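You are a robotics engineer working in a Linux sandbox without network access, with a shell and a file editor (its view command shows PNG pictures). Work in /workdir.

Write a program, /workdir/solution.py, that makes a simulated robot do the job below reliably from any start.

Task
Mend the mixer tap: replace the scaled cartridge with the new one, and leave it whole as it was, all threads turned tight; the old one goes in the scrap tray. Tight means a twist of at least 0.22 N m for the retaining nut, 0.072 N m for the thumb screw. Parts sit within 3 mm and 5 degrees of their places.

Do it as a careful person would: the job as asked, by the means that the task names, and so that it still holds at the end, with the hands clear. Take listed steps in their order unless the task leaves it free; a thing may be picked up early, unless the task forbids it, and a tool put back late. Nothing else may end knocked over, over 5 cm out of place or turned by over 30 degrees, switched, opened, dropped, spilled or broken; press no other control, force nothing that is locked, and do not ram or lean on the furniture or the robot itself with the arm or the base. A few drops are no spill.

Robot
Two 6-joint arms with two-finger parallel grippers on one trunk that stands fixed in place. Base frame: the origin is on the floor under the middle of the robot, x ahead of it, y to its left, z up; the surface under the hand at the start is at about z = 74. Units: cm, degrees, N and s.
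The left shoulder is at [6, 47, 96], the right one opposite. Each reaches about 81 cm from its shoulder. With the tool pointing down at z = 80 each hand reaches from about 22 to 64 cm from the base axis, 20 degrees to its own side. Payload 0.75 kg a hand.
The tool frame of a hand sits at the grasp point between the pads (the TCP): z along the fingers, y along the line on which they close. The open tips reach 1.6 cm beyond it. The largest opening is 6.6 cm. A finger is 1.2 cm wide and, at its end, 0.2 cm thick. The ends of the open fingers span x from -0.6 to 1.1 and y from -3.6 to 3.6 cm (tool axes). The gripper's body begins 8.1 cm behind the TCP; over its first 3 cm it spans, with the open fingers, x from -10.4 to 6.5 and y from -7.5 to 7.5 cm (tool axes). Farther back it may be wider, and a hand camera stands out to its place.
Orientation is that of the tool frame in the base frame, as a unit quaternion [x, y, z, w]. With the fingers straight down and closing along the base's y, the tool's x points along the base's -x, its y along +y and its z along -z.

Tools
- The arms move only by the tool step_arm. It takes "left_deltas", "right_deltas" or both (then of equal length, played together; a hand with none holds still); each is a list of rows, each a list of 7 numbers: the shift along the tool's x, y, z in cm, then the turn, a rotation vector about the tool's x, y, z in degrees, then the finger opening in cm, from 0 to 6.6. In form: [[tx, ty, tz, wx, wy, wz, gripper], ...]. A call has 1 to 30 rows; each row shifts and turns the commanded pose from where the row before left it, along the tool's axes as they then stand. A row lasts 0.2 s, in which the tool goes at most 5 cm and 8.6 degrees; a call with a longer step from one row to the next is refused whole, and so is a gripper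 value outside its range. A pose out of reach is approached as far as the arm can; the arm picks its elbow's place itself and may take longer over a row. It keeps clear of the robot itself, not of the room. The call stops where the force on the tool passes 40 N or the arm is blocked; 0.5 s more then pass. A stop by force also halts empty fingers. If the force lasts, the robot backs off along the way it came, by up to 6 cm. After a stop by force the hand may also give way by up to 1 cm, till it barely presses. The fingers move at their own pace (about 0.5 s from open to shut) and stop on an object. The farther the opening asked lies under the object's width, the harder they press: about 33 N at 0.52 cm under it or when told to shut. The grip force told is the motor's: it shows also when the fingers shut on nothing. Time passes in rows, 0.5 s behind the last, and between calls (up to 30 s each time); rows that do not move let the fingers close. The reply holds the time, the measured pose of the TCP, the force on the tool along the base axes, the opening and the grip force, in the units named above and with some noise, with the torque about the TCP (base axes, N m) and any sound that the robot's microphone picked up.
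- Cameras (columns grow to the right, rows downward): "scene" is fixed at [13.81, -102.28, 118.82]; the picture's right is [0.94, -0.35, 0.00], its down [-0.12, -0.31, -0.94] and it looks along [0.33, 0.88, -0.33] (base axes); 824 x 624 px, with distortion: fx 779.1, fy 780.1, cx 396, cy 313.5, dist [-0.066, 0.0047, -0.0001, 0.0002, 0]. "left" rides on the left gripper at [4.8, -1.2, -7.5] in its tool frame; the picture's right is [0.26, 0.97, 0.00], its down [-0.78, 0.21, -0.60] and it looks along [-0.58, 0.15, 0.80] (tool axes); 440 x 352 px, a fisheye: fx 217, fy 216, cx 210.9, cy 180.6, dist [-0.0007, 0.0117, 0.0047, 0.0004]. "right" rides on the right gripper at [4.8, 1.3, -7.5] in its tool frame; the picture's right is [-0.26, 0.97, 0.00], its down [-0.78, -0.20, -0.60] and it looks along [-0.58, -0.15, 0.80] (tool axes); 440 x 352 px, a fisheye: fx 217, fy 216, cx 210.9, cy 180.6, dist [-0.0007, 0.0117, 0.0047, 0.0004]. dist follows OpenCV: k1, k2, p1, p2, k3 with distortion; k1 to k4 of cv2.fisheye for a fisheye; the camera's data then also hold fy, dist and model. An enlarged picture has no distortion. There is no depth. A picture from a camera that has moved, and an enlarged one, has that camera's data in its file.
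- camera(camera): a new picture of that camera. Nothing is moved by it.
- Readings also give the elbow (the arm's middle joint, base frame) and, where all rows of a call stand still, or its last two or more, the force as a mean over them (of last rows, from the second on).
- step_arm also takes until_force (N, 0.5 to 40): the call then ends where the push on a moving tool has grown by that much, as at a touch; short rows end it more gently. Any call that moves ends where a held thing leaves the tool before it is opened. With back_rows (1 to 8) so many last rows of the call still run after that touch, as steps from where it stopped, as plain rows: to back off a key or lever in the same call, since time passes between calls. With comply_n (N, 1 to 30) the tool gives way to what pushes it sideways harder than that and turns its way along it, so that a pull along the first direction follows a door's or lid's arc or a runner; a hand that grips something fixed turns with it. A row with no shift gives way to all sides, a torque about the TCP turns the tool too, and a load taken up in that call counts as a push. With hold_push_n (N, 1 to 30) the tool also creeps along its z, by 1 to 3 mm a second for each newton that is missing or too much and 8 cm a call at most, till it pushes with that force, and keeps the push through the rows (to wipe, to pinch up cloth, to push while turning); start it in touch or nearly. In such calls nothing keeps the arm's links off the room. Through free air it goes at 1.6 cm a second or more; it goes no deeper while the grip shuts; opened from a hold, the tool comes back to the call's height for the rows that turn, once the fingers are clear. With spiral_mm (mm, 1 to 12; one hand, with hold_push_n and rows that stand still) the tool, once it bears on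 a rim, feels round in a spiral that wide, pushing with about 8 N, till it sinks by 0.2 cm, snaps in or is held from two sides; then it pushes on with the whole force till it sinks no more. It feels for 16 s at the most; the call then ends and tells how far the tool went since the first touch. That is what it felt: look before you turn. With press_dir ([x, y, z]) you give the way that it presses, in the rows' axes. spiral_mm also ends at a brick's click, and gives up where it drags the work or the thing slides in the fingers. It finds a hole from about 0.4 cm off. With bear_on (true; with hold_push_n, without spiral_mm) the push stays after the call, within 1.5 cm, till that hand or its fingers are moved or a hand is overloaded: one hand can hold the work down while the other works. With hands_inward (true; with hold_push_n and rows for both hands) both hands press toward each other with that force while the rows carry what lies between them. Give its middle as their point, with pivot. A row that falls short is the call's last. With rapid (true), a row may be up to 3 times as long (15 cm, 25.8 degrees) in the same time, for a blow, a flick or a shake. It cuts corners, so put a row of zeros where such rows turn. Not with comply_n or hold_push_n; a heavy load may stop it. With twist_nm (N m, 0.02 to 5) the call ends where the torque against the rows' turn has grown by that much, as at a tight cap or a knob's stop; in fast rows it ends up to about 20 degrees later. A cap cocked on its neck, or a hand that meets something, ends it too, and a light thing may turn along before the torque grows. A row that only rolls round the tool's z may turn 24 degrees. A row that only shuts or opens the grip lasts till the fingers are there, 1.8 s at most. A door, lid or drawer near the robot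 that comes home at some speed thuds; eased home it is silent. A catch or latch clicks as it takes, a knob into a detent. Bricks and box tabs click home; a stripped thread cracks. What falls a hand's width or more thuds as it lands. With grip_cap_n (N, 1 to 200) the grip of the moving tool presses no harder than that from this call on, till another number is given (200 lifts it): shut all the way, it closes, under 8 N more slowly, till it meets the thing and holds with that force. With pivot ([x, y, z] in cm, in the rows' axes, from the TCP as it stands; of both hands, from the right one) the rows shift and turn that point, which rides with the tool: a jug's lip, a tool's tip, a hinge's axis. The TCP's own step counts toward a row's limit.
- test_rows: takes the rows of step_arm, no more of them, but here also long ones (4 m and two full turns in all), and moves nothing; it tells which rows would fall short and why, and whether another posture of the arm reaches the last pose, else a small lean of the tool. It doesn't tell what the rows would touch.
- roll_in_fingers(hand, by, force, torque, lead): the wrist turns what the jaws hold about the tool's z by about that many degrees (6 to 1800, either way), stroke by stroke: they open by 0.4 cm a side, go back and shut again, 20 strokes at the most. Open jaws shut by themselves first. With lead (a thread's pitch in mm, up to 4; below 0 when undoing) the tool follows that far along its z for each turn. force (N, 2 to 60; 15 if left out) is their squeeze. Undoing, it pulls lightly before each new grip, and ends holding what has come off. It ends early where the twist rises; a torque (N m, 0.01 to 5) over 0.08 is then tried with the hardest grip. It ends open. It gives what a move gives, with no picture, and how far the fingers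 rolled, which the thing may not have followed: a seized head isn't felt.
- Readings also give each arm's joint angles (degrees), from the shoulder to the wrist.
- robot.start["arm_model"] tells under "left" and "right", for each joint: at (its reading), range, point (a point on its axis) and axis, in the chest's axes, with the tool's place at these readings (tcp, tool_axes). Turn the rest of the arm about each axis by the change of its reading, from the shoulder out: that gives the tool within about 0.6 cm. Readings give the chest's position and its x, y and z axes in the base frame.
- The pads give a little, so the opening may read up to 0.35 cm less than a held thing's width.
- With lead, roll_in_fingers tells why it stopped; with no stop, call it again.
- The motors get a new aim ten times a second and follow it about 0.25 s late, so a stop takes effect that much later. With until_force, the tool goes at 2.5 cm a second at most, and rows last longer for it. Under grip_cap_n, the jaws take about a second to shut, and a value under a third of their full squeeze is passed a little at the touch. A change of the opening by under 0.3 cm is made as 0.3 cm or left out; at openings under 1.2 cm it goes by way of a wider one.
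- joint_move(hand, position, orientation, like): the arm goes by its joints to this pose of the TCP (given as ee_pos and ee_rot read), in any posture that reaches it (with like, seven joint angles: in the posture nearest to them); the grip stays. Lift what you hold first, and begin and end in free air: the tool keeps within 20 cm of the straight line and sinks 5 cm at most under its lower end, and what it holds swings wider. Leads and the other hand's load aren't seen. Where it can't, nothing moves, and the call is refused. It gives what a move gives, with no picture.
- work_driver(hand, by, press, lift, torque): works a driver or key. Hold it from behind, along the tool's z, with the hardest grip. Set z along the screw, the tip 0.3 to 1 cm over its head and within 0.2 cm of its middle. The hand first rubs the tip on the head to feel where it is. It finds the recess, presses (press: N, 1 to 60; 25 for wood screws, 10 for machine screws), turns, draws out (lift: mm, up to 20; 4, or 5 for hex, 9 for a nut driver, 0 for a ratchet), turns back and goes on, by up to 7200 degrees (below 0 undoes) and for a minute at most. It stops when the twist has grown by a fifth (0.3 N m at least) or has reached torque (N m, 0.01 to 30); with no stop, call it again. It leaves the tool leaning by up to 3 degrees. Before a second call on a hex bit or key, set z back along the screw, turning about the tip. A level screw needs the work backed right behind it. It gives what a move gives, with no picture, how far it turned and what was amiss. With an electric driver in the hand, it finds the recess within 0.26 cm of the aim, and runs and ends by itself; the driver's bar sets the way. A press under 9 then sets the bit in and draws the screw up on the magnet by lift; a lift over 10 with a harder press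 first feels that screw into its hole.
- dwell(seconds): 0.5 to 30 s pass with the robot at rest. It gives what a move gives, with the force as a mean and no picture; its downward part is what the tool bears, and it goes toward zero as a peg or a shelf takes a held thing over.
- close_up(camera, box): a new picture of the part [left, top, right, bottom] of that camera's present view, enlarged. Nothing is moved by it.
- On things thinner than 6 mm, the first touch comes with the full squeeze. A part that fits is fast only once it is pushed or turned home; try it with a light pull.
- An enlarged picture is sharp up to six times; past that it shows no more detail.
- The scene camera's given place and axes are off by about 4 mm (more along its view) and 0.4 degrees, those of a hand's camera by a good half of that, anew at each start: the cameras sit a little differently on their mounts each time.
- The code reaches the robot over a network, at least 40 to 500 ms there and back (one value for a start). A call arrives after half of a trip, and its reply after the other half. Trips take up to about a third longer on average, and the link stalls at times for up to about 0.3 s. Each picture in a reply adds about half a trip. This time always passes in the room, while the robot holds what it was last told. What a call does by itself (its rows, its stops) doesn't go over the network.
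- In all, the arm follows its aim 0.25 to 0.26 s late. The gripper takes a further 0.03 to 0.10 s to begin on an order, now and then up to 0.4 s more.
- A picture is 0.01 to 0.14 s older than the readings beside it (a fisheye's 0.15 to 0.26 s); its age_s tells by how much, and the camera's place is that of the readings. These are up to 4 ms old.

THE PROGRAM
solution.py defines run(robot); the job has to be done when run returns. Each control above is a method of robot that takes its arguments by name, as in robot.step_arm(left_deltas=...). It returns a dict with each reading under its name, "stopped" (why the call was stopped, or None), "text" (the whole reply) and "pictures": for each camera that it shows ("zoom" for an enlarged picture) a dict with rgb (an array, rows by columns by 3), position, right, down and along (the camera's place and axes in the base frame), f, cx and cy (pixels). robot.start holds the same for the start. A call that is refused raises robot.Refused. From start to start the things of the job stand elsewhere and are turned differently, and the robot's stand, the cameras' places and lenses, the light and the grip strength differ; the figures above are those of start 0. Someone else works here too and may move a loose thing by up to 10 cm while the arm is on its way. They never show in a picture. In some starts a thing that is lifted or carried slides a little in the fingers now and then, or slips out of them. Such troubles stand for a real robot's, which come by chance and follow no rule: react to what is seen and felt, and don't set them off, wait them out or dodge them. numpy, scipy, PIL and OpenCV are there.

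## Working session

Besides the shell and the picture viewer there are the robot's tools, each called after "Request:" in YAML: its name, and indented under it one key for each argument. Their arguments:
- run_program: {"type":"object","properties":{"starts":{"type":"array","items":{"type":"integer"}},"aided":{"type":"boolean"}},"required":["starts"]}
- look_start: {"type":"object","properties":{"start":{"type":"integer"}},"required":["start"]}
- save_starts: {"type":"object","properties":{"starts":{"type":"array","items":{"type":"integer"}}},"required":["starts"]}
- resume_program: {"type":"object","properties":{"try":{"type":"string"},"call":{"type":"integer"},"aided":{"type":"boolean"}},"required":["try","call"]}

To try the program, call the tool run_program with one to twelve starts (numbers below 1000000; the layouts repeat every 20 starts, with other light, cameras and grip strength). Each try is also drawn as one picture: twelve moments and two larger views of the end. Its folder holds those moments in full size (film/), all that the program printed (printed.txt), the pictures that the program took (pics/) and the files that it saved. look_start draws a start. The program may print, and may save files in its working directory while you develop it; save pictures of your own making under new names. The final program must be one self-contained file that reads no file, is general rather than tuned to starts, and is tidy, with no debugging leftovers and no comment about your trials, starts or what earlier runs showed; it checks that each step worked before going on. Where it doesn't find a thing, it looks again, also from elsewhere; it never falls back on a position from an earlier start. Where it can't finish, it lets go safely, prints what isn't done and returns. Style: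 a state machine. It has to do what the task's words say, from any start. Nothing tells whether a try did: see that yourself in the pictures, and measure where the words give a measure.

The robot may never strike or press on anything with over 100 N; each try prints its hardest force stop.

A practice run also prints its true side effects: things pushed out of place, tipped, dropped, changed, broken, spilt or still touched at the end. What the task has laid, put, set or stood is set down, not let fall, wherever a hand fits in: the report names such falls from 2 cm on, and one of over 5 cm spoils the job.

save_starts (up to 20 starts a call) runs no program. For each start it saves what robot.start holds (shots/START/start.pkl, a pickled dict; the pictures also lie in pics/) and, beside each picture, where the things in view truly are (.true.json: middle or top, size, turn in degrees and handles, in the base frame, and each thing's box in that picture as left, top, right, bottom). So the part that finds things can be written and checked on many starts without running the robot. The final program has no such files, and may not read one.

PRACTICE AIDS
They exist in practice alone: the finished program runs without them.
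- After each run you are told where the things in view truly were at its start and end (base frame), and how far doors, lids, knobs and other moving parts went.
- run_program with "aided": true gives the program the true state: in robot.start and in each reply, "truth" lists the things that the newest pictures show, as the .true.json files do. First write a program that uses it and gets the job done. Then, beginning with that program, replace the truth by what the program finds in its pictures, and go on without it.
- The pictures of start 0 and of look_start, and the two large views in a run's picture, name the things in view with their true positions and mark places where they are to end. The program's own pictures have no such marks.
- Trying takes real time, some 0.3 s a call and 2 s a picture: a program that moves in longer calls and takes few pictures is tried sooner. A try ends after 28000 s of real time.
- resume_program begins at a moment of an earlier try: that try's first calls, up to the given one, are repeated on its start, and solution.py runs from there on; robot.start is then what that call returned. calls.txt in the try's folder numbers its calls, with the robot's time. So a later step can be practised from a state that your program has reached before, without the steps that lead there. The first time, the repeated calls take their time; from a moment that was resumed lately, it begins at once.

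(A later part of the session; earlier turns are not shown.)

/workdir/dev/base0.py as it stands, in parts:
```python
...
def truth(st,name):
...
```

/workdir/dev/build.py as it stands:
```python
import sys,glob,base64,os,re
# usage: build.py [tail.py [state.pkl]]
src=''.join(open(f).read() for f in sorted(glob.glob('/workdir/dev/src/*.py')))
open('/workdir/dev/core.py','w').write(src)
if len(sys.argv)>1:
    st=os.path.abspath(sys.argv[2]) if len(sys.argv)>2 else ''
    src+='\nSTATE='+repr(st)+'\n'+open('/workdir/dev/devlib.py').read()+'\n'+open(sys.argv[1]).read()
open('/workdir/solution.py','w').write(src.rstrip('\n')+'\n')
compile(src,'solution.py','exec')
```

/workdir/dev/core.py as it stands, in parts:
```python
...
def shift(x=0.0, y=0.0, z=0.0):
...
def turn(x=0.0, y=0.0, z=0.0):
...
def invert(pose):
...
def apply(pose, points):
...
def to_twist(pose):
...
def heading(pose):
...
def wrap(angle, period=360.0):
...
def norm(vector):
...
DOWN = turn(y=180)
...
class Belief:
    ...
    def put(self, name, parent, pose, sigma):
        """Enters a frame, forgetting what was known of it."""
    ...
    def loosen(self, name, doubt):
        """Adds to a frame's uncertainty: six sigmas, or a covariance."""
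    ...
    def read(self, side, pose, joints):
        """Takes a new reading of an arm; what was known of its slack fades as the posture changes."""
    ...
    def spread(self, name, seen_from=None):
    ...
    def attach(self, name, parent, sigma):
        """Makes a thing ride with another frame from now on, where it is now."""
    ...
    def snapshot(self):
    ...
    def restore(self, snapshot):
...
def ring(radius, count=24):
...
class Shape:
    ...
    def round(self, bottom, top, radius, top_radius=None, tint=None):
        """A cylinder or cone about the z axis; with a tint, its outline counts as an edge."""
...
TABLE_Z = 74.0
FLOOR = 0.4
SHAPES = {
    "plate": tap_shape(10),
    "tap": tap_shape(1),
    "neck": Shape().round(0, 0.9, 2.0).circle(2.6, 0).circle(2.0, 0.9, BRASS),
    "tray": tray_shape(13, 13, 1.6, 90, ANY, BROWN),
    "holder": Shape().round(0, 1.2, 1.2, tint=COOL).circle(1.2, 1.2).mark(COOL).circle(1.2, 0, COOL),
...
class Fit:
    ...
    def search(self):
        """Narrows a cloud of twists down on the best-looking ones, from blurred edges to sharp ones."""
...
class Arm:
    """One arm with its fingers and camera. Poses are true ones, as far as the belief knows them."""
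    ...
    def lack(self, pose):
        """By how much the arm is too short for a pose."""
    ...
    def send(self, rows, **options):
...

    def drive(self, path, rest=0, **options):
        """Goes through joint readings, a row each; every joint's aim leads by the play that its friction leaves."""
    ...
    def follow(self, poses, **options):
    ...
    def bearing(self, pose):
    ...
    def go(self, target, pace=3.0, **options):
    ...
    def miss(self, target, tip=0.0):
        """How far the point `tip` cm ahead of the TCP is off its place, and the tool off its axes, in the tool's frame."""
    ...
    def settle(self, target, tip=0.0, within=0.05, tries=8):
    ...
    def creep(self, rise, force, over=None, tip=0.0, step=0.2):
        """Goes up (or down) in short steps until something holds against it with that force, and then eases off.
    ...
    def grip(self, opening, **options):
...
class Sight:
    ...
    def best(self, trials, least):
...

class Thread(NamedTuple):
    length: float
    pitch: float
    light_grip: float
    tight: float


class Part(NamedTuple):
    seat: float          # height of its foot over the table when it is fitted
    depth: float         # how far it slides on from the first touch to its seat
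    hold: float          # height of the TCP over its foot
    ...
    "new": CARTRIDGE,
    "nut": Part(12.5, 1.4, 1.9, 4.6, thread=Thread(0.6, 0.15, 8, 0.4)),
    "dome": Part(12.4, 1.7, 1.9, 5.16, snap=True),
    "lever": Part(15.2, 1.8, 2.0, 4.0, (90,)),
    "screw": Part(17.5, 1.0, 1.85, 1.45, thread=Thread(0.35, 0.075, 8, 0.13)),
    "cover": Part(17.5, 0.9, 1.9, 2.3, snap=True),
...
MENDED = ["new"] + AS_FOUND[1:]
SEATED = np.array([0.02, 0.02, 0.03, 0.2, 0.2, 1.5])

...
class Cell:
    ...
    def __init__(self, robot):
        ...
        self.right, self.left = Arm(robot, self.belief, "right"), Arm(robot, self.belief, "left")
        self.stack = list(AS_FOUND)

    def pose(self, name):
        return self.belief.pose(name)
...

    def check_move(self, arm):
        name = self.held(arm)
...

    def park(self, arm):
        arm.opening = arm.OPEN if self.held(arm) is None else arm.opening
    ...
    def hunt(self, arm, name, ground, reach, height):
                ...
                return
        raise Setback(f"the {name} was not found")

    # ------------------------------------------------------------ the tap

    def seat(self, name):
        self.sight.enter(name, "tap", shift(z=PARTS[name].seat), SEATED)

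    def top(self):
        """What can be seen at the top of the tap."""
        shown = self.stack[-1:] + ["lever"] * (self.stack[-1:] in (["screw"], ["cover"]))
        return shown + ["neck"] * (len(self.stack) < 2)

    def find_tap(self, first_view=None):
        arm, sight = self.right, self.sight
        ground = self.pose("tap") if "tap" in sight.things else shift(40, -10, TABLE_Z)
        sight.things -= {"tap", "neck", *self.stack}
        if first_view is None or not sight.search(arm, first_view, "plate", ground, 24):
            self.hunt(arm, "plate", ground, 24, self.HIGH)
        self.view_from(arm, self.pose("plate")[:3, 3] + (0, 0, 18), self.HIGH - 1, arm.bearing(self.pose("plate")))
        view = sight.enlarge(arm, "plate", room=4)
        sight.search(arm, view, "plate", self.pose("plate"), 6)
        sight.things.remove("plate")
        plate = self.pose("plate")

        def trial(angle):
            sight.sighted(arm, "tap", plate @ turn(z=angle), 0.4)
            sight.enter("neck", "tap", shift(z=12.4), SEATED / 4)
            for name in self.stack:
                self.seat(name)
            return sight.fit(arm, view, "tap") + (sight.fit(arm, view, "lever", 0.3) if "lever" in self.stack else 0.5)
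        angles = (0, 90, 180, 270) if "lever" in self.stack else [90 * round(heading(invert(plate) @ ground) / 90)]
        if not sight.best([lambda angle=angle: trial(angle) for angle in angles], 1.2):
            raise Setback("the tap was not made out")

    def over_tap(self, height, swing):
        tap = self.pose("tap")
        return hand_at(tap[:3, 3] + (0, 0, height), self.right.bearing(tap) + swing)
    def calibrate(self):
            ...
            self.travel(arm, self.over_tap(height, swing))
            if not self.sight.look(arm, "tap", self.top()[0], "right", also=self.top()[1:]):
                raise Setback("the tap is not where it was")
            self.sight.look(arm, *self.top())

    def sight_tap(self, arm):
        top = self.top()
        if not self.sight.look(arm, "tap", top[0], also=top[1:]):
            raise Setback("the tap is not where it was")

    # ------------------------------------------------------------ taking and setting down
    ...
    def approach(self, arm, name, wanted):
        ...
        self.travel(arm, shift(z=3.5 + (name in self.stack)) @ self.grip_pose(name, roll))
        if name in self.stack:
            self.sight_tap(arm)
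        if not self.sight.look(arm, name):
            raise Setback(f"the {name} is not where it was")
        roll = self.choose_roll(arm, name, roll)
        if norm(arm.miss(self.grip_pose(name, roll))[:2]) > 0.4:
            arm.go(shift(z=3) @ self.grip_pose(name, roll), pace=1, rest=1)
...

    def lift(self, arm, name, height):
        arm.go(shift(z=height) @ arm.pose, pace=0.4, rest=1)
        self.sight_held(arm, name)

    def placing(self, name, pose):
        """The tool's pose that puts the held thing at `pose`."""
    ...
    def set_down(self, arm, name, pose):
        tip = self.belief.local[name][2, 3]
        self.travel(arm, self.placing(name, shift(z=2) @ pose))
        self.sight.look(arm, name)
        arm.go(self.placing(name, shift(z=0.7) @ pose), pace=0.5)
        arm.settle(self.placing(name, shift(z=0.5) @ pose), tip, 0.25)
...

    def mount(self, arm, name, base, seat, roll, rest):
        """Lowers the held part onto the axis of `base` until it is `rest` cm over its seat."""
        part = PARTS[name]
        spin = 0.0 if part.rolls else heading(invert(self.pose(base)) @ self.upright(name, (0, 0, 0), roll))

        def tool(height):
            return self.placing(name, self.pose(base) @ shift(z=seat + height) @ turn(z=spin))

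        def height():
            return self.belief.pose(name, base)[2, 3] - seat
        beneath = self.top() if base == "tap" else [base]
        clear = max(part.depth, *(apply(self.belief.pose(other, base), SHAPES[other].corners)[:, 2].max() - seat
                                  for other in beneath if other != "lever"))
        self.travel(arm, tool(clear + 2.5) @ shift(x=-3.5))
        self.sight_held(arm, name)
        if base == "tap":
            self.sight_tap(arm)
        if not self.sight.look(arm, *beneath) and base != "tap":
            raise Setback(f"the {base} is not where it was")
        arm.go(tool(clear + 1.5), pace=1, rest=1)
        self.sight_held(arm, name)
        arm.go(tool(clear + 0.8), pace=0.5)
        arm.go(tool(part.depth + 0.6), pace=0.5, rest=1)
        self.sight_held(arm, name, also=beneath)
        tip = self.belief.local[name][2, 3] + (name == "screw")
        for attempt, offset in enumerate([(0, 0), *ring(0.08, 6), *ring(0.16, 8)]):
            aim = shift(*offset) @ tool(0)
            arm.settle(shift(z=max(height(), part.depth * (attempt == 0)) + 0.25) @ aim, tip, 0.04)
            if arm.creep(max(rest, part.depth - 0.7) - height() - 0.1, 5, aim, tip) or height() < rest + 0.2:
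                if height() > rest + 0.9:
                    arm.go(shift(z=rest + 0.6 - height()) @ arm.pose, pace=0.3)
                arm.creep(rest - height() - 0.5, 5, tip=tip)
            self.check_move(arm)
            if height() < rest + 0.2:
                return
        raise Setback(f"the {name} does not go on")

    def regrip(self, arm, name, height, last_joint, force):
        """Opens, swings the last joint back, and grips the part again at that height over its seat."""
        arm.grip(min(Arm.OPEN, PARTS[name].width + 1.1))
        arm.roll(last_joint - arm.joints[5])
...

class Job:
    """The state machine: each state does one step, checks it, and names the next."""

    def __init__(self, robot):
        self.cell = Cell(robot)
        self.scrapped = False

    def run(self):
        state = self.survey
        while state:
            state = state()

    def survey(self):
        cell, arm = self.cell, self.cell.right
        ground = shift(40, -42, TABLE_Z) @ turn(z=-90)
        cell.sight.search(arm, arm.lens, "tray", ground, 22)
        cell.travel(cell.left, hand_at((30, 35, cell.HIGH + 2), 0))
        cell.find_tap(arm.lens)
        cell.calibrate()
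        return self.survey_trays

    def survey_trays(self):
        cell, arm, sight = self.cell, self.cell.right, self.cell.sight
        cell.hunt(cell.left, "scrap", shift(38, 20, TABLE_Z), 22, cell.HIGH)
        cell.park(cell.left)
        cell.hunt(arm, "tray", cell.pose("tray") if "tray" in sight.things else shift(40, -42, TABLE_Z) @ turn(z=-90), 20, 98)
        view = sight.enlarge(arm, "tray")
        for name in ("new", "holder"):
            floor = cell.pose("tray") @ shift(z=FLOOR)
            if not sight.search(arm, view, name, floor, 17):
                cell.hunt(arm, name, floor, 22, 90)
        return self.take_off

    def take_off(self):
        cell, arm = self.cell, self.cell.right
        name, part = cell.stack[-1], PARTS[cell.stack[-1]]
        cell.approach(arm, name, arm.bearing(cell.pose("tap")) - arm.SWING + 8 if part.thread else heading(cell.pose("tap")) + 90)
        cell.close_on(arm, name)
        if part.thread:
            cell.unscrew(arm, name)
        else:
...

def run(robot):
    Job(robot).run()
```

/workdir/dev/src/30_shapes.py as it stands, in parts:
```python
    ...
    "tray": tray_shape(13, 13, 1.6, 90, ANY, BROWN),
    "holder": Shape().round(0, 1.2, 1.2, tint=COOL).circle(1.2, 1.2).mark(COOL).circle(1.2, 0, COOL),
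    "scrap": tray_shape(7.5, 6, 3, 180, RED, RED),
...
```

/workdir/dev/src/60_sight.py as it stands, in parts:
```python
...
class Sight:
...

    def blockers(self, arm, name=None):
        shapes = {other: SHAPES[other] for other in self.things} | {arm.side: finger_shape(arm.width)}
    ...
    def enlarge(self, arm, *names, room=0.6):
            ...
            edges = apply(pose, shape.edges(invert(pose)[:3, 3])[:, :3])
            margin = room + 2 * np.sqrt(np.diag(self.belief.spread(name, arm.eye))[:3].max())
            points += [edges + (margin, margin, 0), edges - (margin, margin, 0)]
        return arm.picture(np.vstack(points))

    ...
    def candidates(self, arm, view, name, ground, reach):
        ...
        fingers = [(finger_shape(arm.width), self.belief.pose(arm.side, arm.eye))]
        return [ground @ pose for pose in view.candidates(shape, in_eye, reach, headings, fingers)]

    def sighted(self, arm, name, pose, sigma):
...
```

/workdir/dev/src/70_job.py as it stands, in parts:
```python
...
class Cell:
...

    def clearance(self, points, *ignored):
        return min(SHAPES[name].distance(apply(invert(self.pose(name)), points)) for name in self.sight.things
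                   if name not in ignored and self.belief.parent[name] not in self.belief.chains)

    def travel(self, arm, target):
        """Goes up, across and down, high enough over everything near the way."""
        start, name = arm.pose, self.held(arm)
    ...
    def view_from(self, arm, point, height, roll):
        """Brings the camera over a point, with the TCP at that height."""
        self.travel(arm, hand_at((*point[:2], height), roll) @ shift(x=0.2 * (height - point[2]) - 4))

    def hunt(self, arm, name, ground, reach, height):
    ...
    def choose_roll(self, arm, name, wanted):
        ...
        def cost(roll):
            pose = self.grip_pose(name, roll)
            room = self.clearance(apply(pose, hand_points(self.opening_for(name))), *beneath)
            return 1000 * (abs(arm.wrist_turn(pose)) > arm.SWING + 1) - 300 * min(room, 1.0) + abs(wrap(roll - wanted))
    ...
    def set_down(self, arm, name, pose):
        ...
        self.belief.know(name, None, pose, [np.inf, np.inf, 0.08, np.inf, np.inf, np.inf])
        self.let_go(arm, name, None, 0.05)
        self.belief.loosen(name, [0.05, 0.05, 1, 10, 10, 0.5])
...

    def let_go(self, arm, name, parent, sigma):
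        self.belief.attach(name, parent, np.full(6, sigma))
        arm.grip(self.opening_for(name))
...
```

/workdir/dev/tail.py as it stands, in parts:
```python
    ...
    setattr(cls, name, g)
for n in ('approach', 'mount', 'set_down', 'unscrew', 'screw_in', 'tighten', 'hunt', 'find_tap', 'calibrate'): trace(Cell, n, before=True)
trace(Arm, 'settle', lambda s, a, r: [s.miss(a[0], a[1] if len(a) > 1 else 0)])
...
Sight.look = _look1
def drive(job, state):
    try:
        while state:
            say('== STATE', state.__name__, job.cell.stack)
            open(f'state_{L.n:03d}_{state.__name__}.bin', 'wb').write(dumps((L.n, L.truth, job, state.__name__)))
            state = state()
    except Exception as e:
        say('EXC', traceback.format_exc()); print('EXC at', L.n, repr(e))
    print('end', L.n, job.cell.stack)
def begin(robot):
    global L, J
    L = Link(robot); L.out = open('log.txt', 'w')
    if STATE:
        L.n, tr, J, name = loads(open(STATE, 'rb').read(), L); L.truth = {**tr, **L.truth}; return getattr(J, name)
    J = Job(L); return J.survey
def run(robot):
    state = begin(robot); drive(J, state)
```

```bash
cd /workdir/dev; cp -r src src_v2; python3 - <<'E'
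p='src/70_job.py'; s=open(p).read()
def sub(a,b,new):
    global s
    i=s.index(a); j=s.index(b,i) if b else len(s)
    s=s[:i]+new+s[j:]
def rep(a,b):
    global s
    assert s.count(a)==1,(a,s.count(a)); s=s.replace(a,b)
sub('class Thread(NamedTuple)','class Part(','''class Thread(NamedTuple):
    length: float        # how far it draws the part down
    pitch: float
    grip: float          # squeeze for running it in: the fingers slip before it is harmed
    snug: float          # rise of the twist that tells that it is home
    step: float          # degrees at a time for tightening it
    tight: float         # the twist, as read, that leaves it well over the one asked for


''')
rep('Thread(0.6, 0.15, 8, 0.4)','Thread(0.6, 0.2, 8, 0.08, 2.5, 0.42)')
rep('Thread(0.35, 0.075, 8, 0.13)','Thread(0.35, 0.075, 16, 0.05, 4.0, 0.15)')
rep('''        self.stack = list(AS_FOUND)
''','''        self.stack = list(AS_FOUND)
        self.aside = {"new"}
''')
sub('    def check_move(','    def park(','''    def missing(self, name, what="is not where it was"):
        """Forgets where a thing is, so that it is looked for anew, and gives the setback to raise."""
        self.sight.things.discard(name)
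        if self.belief.parent[name] in self.belief.chains:
            self.belief.attach(name, None, np.zeros(6))
        return Setback(f"the {name} {what}")

    def check_move(self, arm):
        name = self.held(arm)
        if name and arm.width < PARTS[name].width - 0.45:
            raise self.missing(name, "left the fingers")
        if arm.stopped:
            raise Setback(f"the {arm.side} arm was stopped: {arm.stopped}")

    def confirm(self, arm, *names, also=()):
        if not self.sight.look(arm, *names, also=also):
            raise self.missing(names[0])

    def back_off(self, arm):
        """Gets a hand straight up out of whatever it was doing."""
        if self.held(arm) is None:
            arm.grip(min(arm.OPEN, arm.width + 1.6))
        if arm.pose[2, 3] < self.HIGH - 4:
            arm.creep(0.6, 10)
            self.withdraw(arm, 6)

''')
rep('''        raise Setback(f"the {name} was not found")

''','''        raise Setback(f"the {name} was not found")

    def last_place(self, name, level):
        return shift(*self.pose(name)[:2, 3], TABLE_Z + level) @ turn(z=heading(self.pose(name)))

    def find_tray(self, ground):
        """Finds the parts tray, the screw's holder in one of its corners, and what has been put aside in it."""
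        arm, sight = self.right, self.sight
        known = self.aside & sight.things
        sight.things -= {"holder", *known}
        self.hunt(arm, "tray", ground, 22, 98)

        def trial(angle):
            sight.enter("holder", "tray", turn(z=angle) @ shift(8.5, 8.5, FLOOR), sight.STANDING * [0.2, 0.2, 1, 1, 1, 1])
            return sight.fit(arm, view, "holder")
        for swing in (60, -60, 0):
            view = sight.enlarge(arm, "tray")
            if sight.best([lambda angle=angle: trial(angle) for angle in (0, 90, 180, 270)], 0.55):
                break
            self.view_from(arm, self.pose("tray")[:3, 3], 94, arm.bearing(self.pose("tray")) + swing)
        else:
            raise self.missing("tray", "shows no holder")
        for name in sorted(self.aside, key=MENDED.index):
            if name == "screw" and name in known:
                sight.enter(name, "holder", shift(z=HOLDER), SEATED * 2)
            else:
                sight.search(arm, view, name, self.pose("tray") @ shift(z=FLOOR), 17)

    def find_part(self, arm, name):
        if name in self.aside:
            self.find_tray(self.last_place("tray", 0))
        if name not in self.sight.things:
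            self.hunt(arm, name, self.last_place(name if name in self.belief.local else "tray", FLOOR / 2), 22, 94)
            self.belief.loosen(name, [0, 0, FLOOR / 2, 0, 0, 0])

''')
rep('''        ground = self.pose("tap") if "tap" in sight.things else shift(40, -10, TABLE_Z)
''','''        ground = self.last_place("tap", 0) if first_view is None else shift(40, -10, TABLE_Z)
''')
rep('''            if not self.sight.look(arm, "tap", self.top()[0], "right", also=self.top()[1:]):
                raise Setback("the tap is not where it was")
''','''            self.confirm(arm, "tap", self.top()[0], "right", also=self.top()[1:])
''')
rep('''        top = self.top()
        if not self.sight.look(arm, "tap", top[0], also=top[1:]):
            raise Setback("the tap is not where it was")
''','''        self.confirm(arm, "tap", self.top()[0], also=self.top()[1:])
''')
rep('''        if name in self.stack:
            self.sight_tap(arm)
        if not self.sight.look(arm, name):
            raise Setback(f"the {name} is not where it was")
''','''        if name in self.stack:
            self.sight_tap(arm)
            self.sight.look(arm, name)
        else:
            self.confirm(arm, name)
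''')
rep('''    def lift(self, arm, name, height):
        arm.go(shift(z=height) @ arm.pose, pace=0.4, rest=1)
''','''    def pull(self, arm, name, force):
        """Takes hold of the gripped part and raises it a little, unless it is fast."""
        before = self.belief.snapshot()
        self.hold(arm, name)
        free = arm.creep(0.5, force)
        if not free:
            self.belief.restore(before)
            arm.grip(0)
        return free

    def lift(self, arm, name, height):
        arm.go(shift(z=height) @ arm.pose, pace=0.4, rest=1)
''')
rep('''        if not self.sight.look(arm, name):
            raise Setback(f"the {name} does not stand where it was set")
''','''        self.confirm(arm, name)
''')
rep('''        self.travel(arm, self.placing(name, shift(z=2) @ pose))
        self.sight.look(arm, name)
''','''        self.travel(arm, self.placing(name, shift(z=2.5) @ pose))
        self.sight_held(arm, name)
''')
sub('    def mount(','class Job:','''    def mount(self, arm, name, base, seat, roll, rest):
        """Lowers the held part onto the axis of `base` until it is `rest` cm over its seat."""
        part = PARTS[name]
        beneath = self.top() if base == "tap" else [base]
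        clear = max(part.depth, *(apply(self.belief.pose(other, base), SHAPES[other].corners)[:, 2].max() - seat
                                  for other in beneath if other != "lever"))
        spin = heading(invert(self.pose(base)) @ self.upright(name, (0, 0, 0), roll))
        if part.rolls:
            spin = wrap(heading(self.belief.pose("new", base)), 90) if name == "lever" else 180 * round(spin / 180)

        def tool(height):
            return self.placing(name, self.pose(base) @ shift(z=seat + height) @ turn(z=spin))

        def height():
            return self.belief.pose(name, base)[2, 3] - seat
        self.travel(arm, tool(clear + 2.5) @ shift(x=-3.5))
        self.sight_held(arm, name)
        self.confirm(arm, *(["tap", beneath[0]] if base == "tap" else beneath))
        self.sight.look(arm, *beneath, also=["new"] * (name == "lever"))
        arm.go(tool(clear + 1.5), pace=1, rest=1)
        self.sight_held(arm, name)
        arm.go(tool(clear + 0.8), pace=0.5)
        if clear > part.depth + 1:
            arm.go(tool(part.depth + 0.8), pace=0.5, rest=1)
            self.sight_held(arm, name, also=beneath)
        tip = self.belief.local[name][2, 3] + (name == "screw")
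        home = rest + min(0.35, (part.depth - rest) / 2)
        for attempt, offset in enumerate([(0, 0), *ring(0.08, 4), *ring(0.16, 6)]):
            aim = shift(*offset) @ tool(0)
            arm.settle(shift(z=(height() if attempt else part.depth) + 0.3) @ aim, tip, 0.04)
            if norm(arm.miss(shift(z=height()) @ aim, tip)[:2]) > 0.3:
                break
            if arm.creep(max(rest, part.depth - 0.7) - height() - 0.1, 5, aim, tip):
                if height() > rest + 0.9:
                    arm.go(shift(z=rest + 0.6 - height()) @ arm.pose, pace=0.3)
                arm.creep(rest - height() - 0.5, 5, tip=tip)
            self.check_move(arm)
            if height() < home:
                return
        raise Setback(f"the {name} does not go on")

    def regrip(self, arm, name, height, last_joint, force):
        """Opens, swings the last joint back, and grips the part again at that height over its seat."""
        def centred():
            return self.grip_pose(name, heading(arm.pose @ DOWN))
        self.belief.local[name] = shift(z=PARTS[name].seat + height)
        arm.grip(self.opening_for(name))
        if norm(arm.miss(centred(), 1.6)[:2]) > 0.35:
            arm.settle(centred(), 1.6, 0.15, 3)
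        arm.roll(last_joint - arm.joints[5])
        self.check_move(arm)
        arm.settle(centred(), 1.6, 0.07, 3)
        self.close_on(arm, name, force)

    def unscrew(self, arm, name):
        thread, risen = PARTS[name].thread, 0.0
        while risen < 2 * thread.length:
            angle = arm.joints[5] + arm.SWING
            arm.roll(-angle)
            self.check_move(arm)
            risen += thread.pitch * angle / 360
            if risen > thread.length:
                self.belief.local[name] = shift(z=PARTS[name].seat + thread.length)
                self.belief.loosen(name, [0.03, 0.03, 0.1, 0.5, 0.5, 0])
                if self.pull(arm, name, 6):
                    return
            self.regrip(arm, name, min(risen, thread.length), arm.SWING, 200)
        raise Setback(f"the {name} does not come off")

    def screw_in(self, arm, name):
        """Runs the gripped part down its thread, stroke by stroke, and tightens it."""
        thread, left = PARTS[name].thread, PARTS[name].thread.length
        while left > -0.6 * thread.length:
            before = arm.joints[5]
            arm.send([[0, 0, 0.12, 0, 0, 0]])
            arm.roll(arm.SWING - before, twist_nm=thread.snug)
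            left -= thread.pitch * max(30, arm.joints[5] - before) / 360
            if arm.stopped and self.tighten(arm, name):
                return
            self.regrip(arm, name, max(0.0, left), -arm.SWING, thread.grip)
        raise Setback(f"the {name} does not get tight")

    def tighten(self, arm, name):
        thread, twists = PARTS[name].thread, []
        self.regrip(arm, name, 0.0, min(arm.joints[5], 70), 200)
        for count in range(20):
            arm.send([[0, 0, 0, 0, 0, thread.step], np.zeros(6), np.zeros(6)])
            twists.append(arm.torque[2])
            if count > 1 and np.mean(twists[-3:]) > thread.tight:
                return True
            if count > 8 and np.mean(twists[-4:]) < 0.4 * thread.tight:
                break
        return False


''')
sub('class Job:','def run(robot)','''class Job:
    """The state machine: each state does one step, checks it, and names the next."""
    PATIENCE = 12

    def __init__(self, robot):
        self.cell = Cell(robot)
        self.calibrated = self.scrapped = self.loose = False
        self.setbacks = 0

    def run(self):
        state = self.survey
        while state:
            state = self.attempt(state)

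    def attempt(self, state):
        try:
            return state()
        except Setback as setback:
            print(f"{state.__name__}: {setback}")
            self.setbacks += 1
            return self.recover if self.setbacks <= self.PATIENCE else None

    def recover(self):
        cell = self.cell
        for arm in (cell.right, cell.left):
            cell.back_off(arm)
        return self.resume

    def resume(self):
        """Finds what has gone missing, and goes on from where things stand."""
        cell, things = self.cell, self.cell.sight.things
        if "tap" not in things:
            cell.park(cell.left)
            cell.find_tap()
        if not self.calibrated:
            return self.calibrate
        if not {"tray", "holder", "scrap"} <= cell.sight.things:
            return self.survey_trays
        in_hand = cell.held(cell.right)
        if "old" in cell.stack:
            return self.put_aside if in_hand else self.take_off
        if not self.scrapped:
            return self.hand_over if in_hand else self.scrap if cell.held(cell.left) else self.take_over
        return self.fasten if self.loose else self.fit if in_hand else self.fetch

    def survey(self):
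        cell, arm = self.cell, self.cell.right
        cell.belief.put("tray", None, shift(40, -42, TABLE_Z) @ turn(z=-90), np.ones(6))
        cell.belief.put("scrap", None, shift(38, 20, TABLE_Z), np.ones(6))
        cell.belief.put("tap", None, shift(40, -10, TABLE_Z), np.ones(6))
        cell.sight.search(arm, arm.lens, "tray", cell.pose("tray"), 22)
        cell.park(cell.left)
        cell.find_tap(arm.lens)
        return self.calibrate

    def calibrate(self):
        self.cell.calibrate()
        self.calibrated = True
        return self.survey_trays

    def survey_trays(self):
        cell = self.cell
        if "scrap" not in cell.sight.things:
            cell.hunt(cell.left, "scrap", cell.last_place("scrap", 0), 22, cell.HIGH)
            cell.park(cell.left)
        if not {"tray", "holder"} <= cell.sight.things:
            cell.find_tray(cell.last_place("tray", 0))
        return self.resume

    def take_off(self):
        cell, arm = self.cell, self.cell.right
        name, part = cell.stack[-1], PARTS[cell.stack[-1]]
        cell.approach(arm, name, arm.bearing(cell.pose("tap")) - arm.SWING + 8 if part.thread else heading(cell.pose("tap")) + 90)
        cell.close_on(arm, name)
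        if part.thread:
            cell.unscrew(arm, name)
        elif not cell.pull(arm, name, 15):
            raise Setback(f"the {name} does not come off")
        cell.stack.pop()
        cell.lift(arm, name, part.depth + 0.7)
        return self.hand_over if name == "old" else self.put_aside

    def put_aside(self):
        cell, arm = self.cell, self.cell.right
        name = cell.held(arm)
        if name == "screw":
            cell.mount(arm, name, "holder", HOLDER, -90, 0.0)
            cell.let_go(arm, name, "holder", 0.05)
            cell.aside.add(name)
            cell.withdraw(arm, 3)
            cell.confirm(arm, name)
        else:
            cell.view_from(arm, cell.pose("tray")[:3, 3], 92, -90)
            cell.sight_held(arm, name)
            cell.confirm(arm, "tray", also=cell.aside & cell.sight.things)
            tap = cell.pose("tap")[:3, 3]
            points = apply(cell.pose("tray"), [(x, y, FLOOR) for x in np.arange(-9, 9.1, 1.5) for y in np.arange(-9, 9.1, 1.5)])
            cell.set_down(arm, name, cell.free_place(name, points, -90, lambda point: -0.1 * norm(point - tap)))
            cell.aside.add(name)
        return self.take_off

    def hand_over(self):
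        """The right arm cannot reach the scrap tray: it stands the old cartridge where the left one can take it."""
        cell = self.cell
        corners = np.vstack([apply(cell.pose(name), SHAPES[name].corners)[:, :2] for name in ("tap", "tray", "scrap")])
        table = ConvexHull(corners).equations
        points = [np.array([x, y, TABLE_Z]) for x in range(20, 56) for y in range(-16, 16)
                  if (table @ (x, y, 1)).max() < -1.5 and cell.right.lack(hand_at((x, y, 84), 0)) < -1]
        pose = cell.free_place("old", points, -45, lambda point: -max(-2, cell.left.lack(hand_at(point + (0, 0, 8), 0))))
        roll = cell.left.bearing(pose)
        cell.set_down(cell.right, "old", cell.upright("old", pose[:3, 3], roll))
        return self.take_over

    def take_over(self):
        cell, arm = self.cell, self.cell.left
        cell.park(cell.right)
        if "old" not in cell.sight.things:
            cell.find_part(arm, "old")
        place = cell.pose("old")
        cell.view_from(arm, place[:3, 3] + (0, 0, 6), 90, arm.bearing(place))
        cell.sight.look(arm, "tap", "left")
        cell.pick_up(arm, "old", arm.bearing(place))
        return self.scrap

    def scrap(self):
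        cell, arm = self.cell, self.cell.left
        tray = cell.pose("scrap")
        cell.view_from(arm, tray[:3, 3], 92, arm.bearing(tray))
        cell.confirm(arm, "scrap")
        cell.set_down(arm, "old", cell.upright("old", apply(cell.pose("scrap"), [0, 0, FLOOR]), arm.bearing(tray)))
        self.scrapped = True
        cell.park(arm)
        return self.fetch

    def fetch(self):
        cell, arm = self.cell, self.cell.right
        name = MENDED[len(cell.stack)]
        if name not in cell.sight.things:
            cell.find_part(arm, name)
        cell.pick_up(arm, name, heading(cell.pose(name)) + 90 if PARTS[name].rolls else -90)
        return self.fit

    def fit(self):
        cell, arm = self.cell, self.cell.right
        name, tap = cell.held(arm), cell.pose("tap")
        part = PARTS[name]
        roll = arm.bearing(tap) if part.thread else heading(tap) + 90
        cell.mount(arm, name, "tap", part.seat, roll, part.thread.length if part.thread else 0.15 * part.snap)
        cell.belief.attach(name, "tap", np.zeros(6))
        cell.stack.append(name)
        self.loose = True
        return self.fasten

    def fasten(self):
        cell, arm = self.cell, self.cell.right
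        name = cell.stack[-1]
        part = PARTS[name]
        cell.seat(name)
        if (part.thread or part.snap) and arm.opening > 0:
            cell.approach(arm, name, arm.bearing(cell.pose("tap")))
            cell.close_on(arm, name, part.thread.grip if part.thread else 200)
        if part.thread:
            cell.screw_in(arm, name)
        elif part.snap:
            arm.creep(-0.8, 22)
        self.loose = False
        arm.grip(cell.opening_for(name))
        cell.withdraw(arm, 3.5)
        cell.sight.look(arm, name)
        return self.finish if cell.stack == MENDED else self.fetch

    def finish(self):
        self.cell.park(self.cell.right)


''')
rep('''    def placing(self, name, pose):''','''    def pick_up(self, arm, name, roll):
        self.approach(arm, name, roll)
        self.close_on(arm, name)
        if not self.pull(arm, name, 15):
            raise Setback(f"the {name} is stuck")
        self.aside.discard(name)
        self.lift(arm, name, 1.8 if name == "screw" else 1.2)

    def placing(self, name, pose):''')
rep('SEATED = np','HOLDER = 1.3\nSEATED = np')
open(p,'w').write(s)

p='tail.py'; s=open(p).read()
sub('def drive(','def begin','''def drive(job, state):
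    try:
        while state:
            say('== STATE', state.__name__, job.cell.stack)
            open(f'state_{L.n:03d}_{state.__name__}.bin', 'wb').write(dumps((L.n, L.truth, job, state.__name__)))
            state = job.attempt(state)
    except Exception as e:
        say('EXC', traceback.format_exc()); print('EXC at', L.n, repr(e))
    print('end', L.n, job.cell.stack); say('== END')
_sb = Setback.__init__
def _sb1(s, *a): _sb(s, *a); say('!! SETBACK', *a, '| truth', {k: (t['centre'], t['yaw'], t['tilt']) for k, t in L.truth.items() if 'centre' in t and 'tilt' in t})
Setback.__init__ = _sb1
_send0 = Arm.send
def _send1(s, rows, **k):
    _send0(s, rows, **k)
    if 'heard' in s.text or s.stopped: say('  **', s.side, status(s))
    elif len(rows) == 3 and rows[0][5] and not np.any(rows[1]): say('  probe', status(s))
Arm.send = _send1
Job.PATIENCE = 4
''')
rep("'hunt', 'find_tap'","'hunt', 'find_tray', 'find_tap'")
open(p,'w').write(s)
E
cat tail.py > exp1.py; cat >> exp1.py <<'E'
_t0 = Cell.tighten
def _t1(s, arm, name):
    r = _t0(s, arm, name)
    if r and name == 'screw':
        say('strip test')
        for k in range(14): arm.send([[0, 0, 0, 0, 0, 4.0], np.zeros(6), np.zeros(6)])
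    return r
Cell.tighten = _t1
E
cd /workdir; python3 dev/build.py dev/exp1.py; cat > /tmp/chk.py <<'E'
import ast,sys,builtins
src=open('/workdir/dev/core.py').read(); t=ast.parse(src)
defined=set(dir(builtins))
for n in ast.walk(t):
    if isinstance(n,(ast.FunctionDef,ast.ClassDef)): defined.add(n.name)
    elif isinstance(n,ast.arg): defined.add(n.arg)
    elif isinstance(n,ast.Name) and isinstance(n.ctx,ast.Store): defined.add(n.id)
    elif isinstance(n,ast.alias): defined.add((n.asname or n.name).split('.')[0])
    elif isinstance(n,ast.ExceptHandler) and n.name: defined.add(n.name)
used={n.id for n in ast.walk(t) if isinstance(n,ast.Name) and isinstance(n.ctx,ast.Load)}|{n.attr for n in ast.walk(t) if isinstance(n,ast.Attribute) and isinstance(n.ctx,ast.Load)}
for n in ast.walk(t):
    if isinstance(n,ast.Name) and isinstance(n.ctx,ast.Load) and n.id not in defined: print('undefined',n.id,n.lineno)
    if isinstance(n,ast.FunctionDef) and n.name not in used and not n.name.startswith('__'): print('unused',n.name)
attrs={n.name for n in ast.walk(t) if isinstance(n,ast.FunctionDef)}|{n.attr for n in ast.walk(t) if isinstance(n,ast.Attribute) and isinstance(n.ctx,ast.Store)}|defined
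for n in ast.walk(t):
    if isinstance(n,ast.Attribute) and isinstance(n.value,(ast.Name,ast.Attribute)) and (getattr(n.value,'id',None) or n.value.attr) in ('self','cell','arm','sight','belief','view','part','thread','fit','shape','chain') and n.attr not in attrs: print('attr?',n.attr,n.lineno)
print('long lines',[i+1 for i,l in enumerate(src.split('\n')) if len(l)>132])
E
cp /tmp/chk.py dev/chk.py; python3 dev/chk.py
```

```text
long lines [361, 391]
```

```bash
cd /workdir/runs; python3 ../dev/mont.py /tmp/m.jpg 4 380 016_start0/052_screw.jpg 016_start0/148_screw.jpg 016_start0/095_screw.jpg 016_start0/093_holder.jpg 016_start0/151_lever.jpg 016_start0/162_lever.jpg 016_start0/197_dome.jpg 016_start0/049_cover.jpg 016_start4/121_screw.jpg 016_start4/138_lever.jpg 016_start4/172_dome.jpg 016_start4/022_new.jpg
```

```text
(no output)
```

View /tmp/m.jpg

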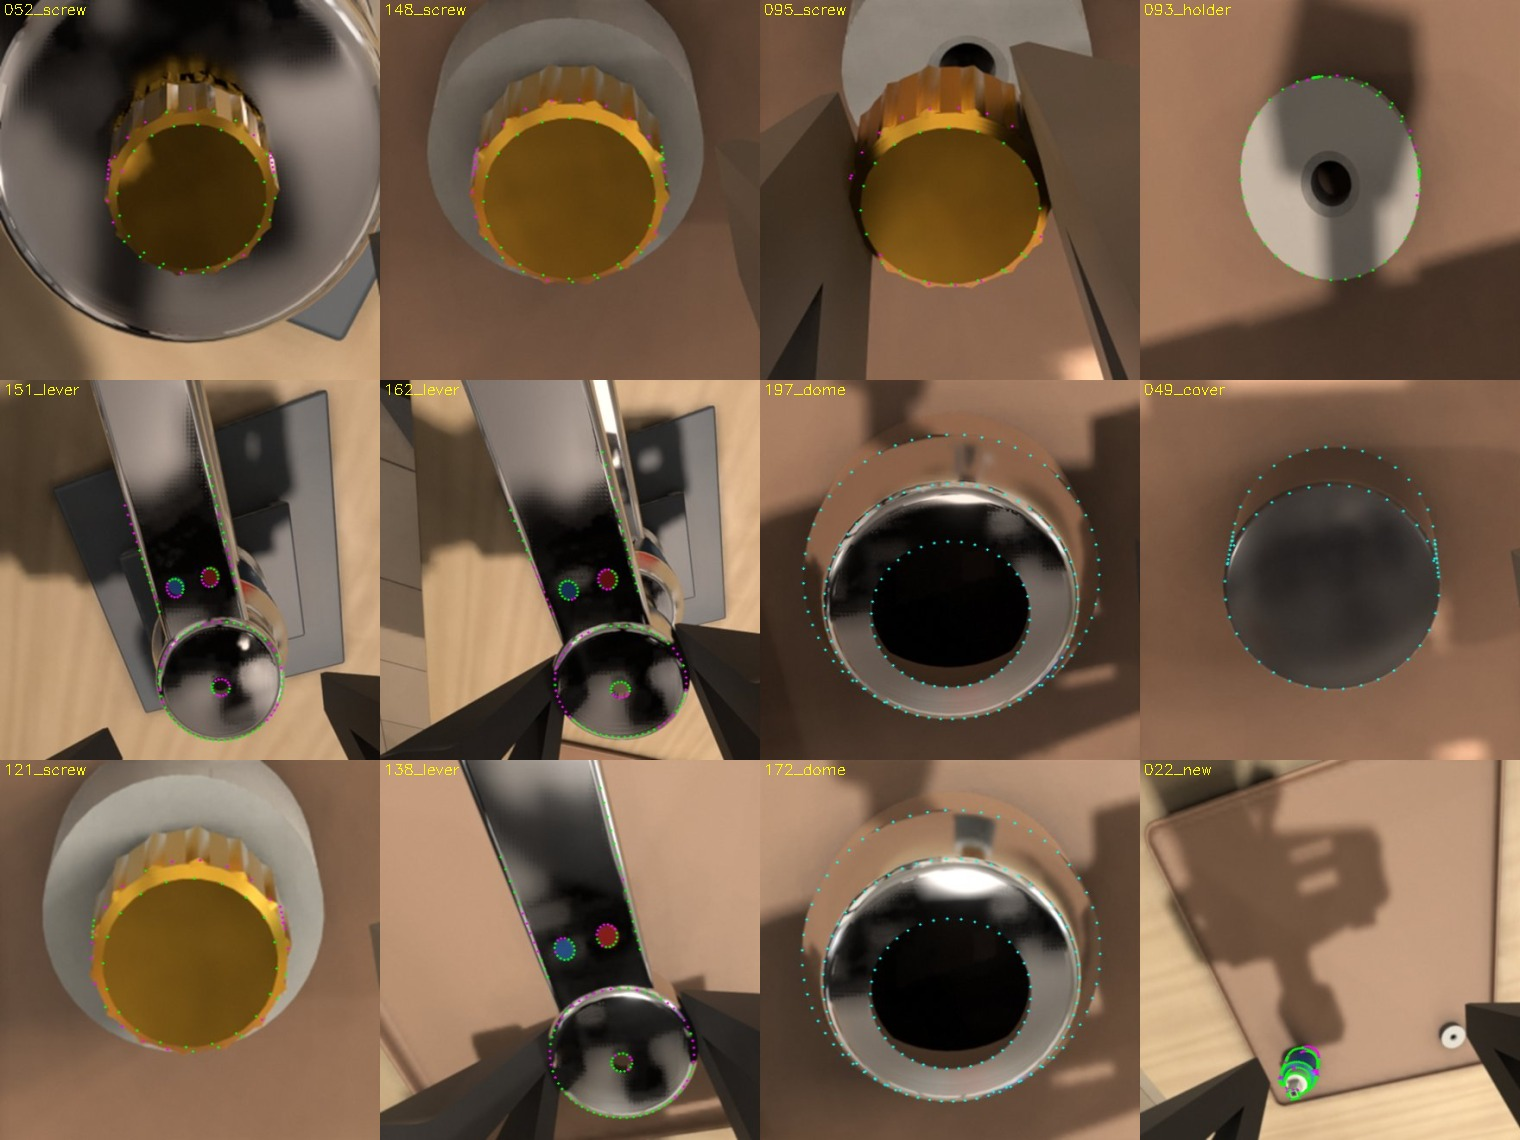

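```bash
cd /workdir/dev; cat > ed.py <<'E'
class F:
    def __init__(s,p): s.p='/workdir/dev/'+p; s.s=open(s.p).read()
    def __enter__(s): return s
    def __exit__(s,t,*a):
        if t is None: open(s.p,'w').write(s.s)
    def rep(s,a,b):
        assert s.s.count(a)==1,(a,s.s.count(a)); s.s=s.s.replace(a,b)
    def sub(s,a,b,new):
        i=s.s.index(a); j=s.s.index(b,i) if b else len(s.s); s.s=s.s[:i]+new+s.s[j:]
E
python3 - <<'E'
from ed import F
with F('src/60_sight.py') as f:
    f.rep('''            margin = room + 2 * np.sqrt(np.diag(self.belief.spread(name, arm.eye))[:3].max())
''','''            margin = room + 2 * np.sqrt(np.diag(self.belief.spread(name, arm.eye))[:3].max())
            margin = max(margin, 3.0 - np.ptp(edges[:, 0]) / 2)
''')
    f.rep('''        return [ground @ pose for pose in view.candidates(shape, in_eye, reach, headings, fingers)]
''','''        poses = [ground @ pose for pose in view.candidates(shape, in_eye, reach, headings, fingers)]
        return [pose for pose in poses if name not in PARTS or self.clearance(apply(pose, [[0, 0, 0.8]]), name) > 0.5]
''')
    f.rep('''    def blockers(self''','''    def clearance(self, points, *ignored):
        """How far the points are from everything that is not carried."""
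        return min((SHAPES[name].distance(apply(invert(self.belief.pose(name)), points)) for name in self.things
                    if name not in ignored and self.belief.parent[name] not in self.belief.chains), default=np.inf)

    def blockers(self''')
with F('src/30_shapes.py') as f:
    f.rep('''"holder": Shape().round(0, 1.2, 1.2, tint=COOL).circle(1.2, 1.2).mark(COOL).circle(1.2, 0, COOL),''','''"holder": Shape().round(0, 1.3, 1.2, tint=COOL).circle(1.2, 1.3, COOL).circle(1.2, 0, COOL).circle(0.24, 1.2, DARK),''')
with F('src/70_job.py') as f:
    f.sub('    def clearance(self','    def park' if 0 else '    def missing','''    def safe_height(self, arm, way):
        """How high the TCP has to be to pass over everything near the points of a way."""
        name, height = self.held(arm), TABLE_Z
        hang = 1.6 if name is None else max(1.6, self.belief.local[name][2, 3] + (name == "screw"))
        for other in self.sight.things - {name}:
            corners = apply(self.pose(other), SHAPES[other].corners)
            gaps = np.linalg.norm(corners[:, None, :2] - way, axis=-1).min(axis=1)
            height = max(height, *(corners[:, 2] + 1.5 + np.where(gaps < 11, hang, np.where(gaps < 15, -5, -99))))
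        return height

    def travel(self, arm, target):
        """Goes up, across and down."""
        start = arm.pose
        height = max(start[2, 3], target[2, 3], self.safe_height(arm, np.linspace(start[:2, 3], target[:2, 3], 30)))
        poses = [start]
        for pose in (shift(z=height - start[2, 3]) @ start, shift(z=height - target[2, 3]) @ target, target):
            if norm(to_twist(invert(poses[-1]) @ pose) * [1, 1, 1, 0.2, 0.2, 0.2]) > 0.3 or pose is target:
                poses += arm.line(pose, poses[-1])
        arm.follow(poses[1:], rest=1)
        self.check_move(arm)

''')
    f.rep('''        self.travel(arm, hand_at((*point[:2], height), roll) @ shift(x=0.2 * (height - point[2]) - 4))
''','''        pose = hand_at((*point[:2], height), roll) @ shift(x=0.2 * (height - point[2]) - 4)
        self.travel(arm, shift(z=max(0.0, self.safe_height(arm, pose[None, :2, 3]) - height)) @ pose)
''')
    f.s=f.s.replace('self.clearance(','self.sight.clearance(')
    f.rep('''            return sight.fit(arm, view, "holder")
''','''            self.belief.attach("holder", None, np.zeros(6))
            return sight.fit(arm, view, "holder")
''')
    f.rep('''                sight.enter(name, "holder", shift(z=HOLDER), SEATED * 2)
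''','''                sight.enter(name, "holder", shift(z=HOLDER), SEATED * 2)
                self.belief.attach(name, None, np.zeros(6))
''')
    f.rep('cell.let_go(arm, name, "holder", 0.05)','cell.let_go(arm, name)')
    f.rep('self.let_go(arm, name, None, 0.05)','self.let_go(arm, name)')
    f.rep('''    def let_go(self, arm, name, parent, sigma):
        self.belief.attach(name, parent, np.full(6, sigma))''','''    def let_go(self, arm, name):
        self.belief.attach(name, None, np.full(6, 0.05))''')
E
cd /workdir; python3 dev/build.py dev/exp1.py; python3 dev/chk.py
```

```text
long lines [361, 391]
```

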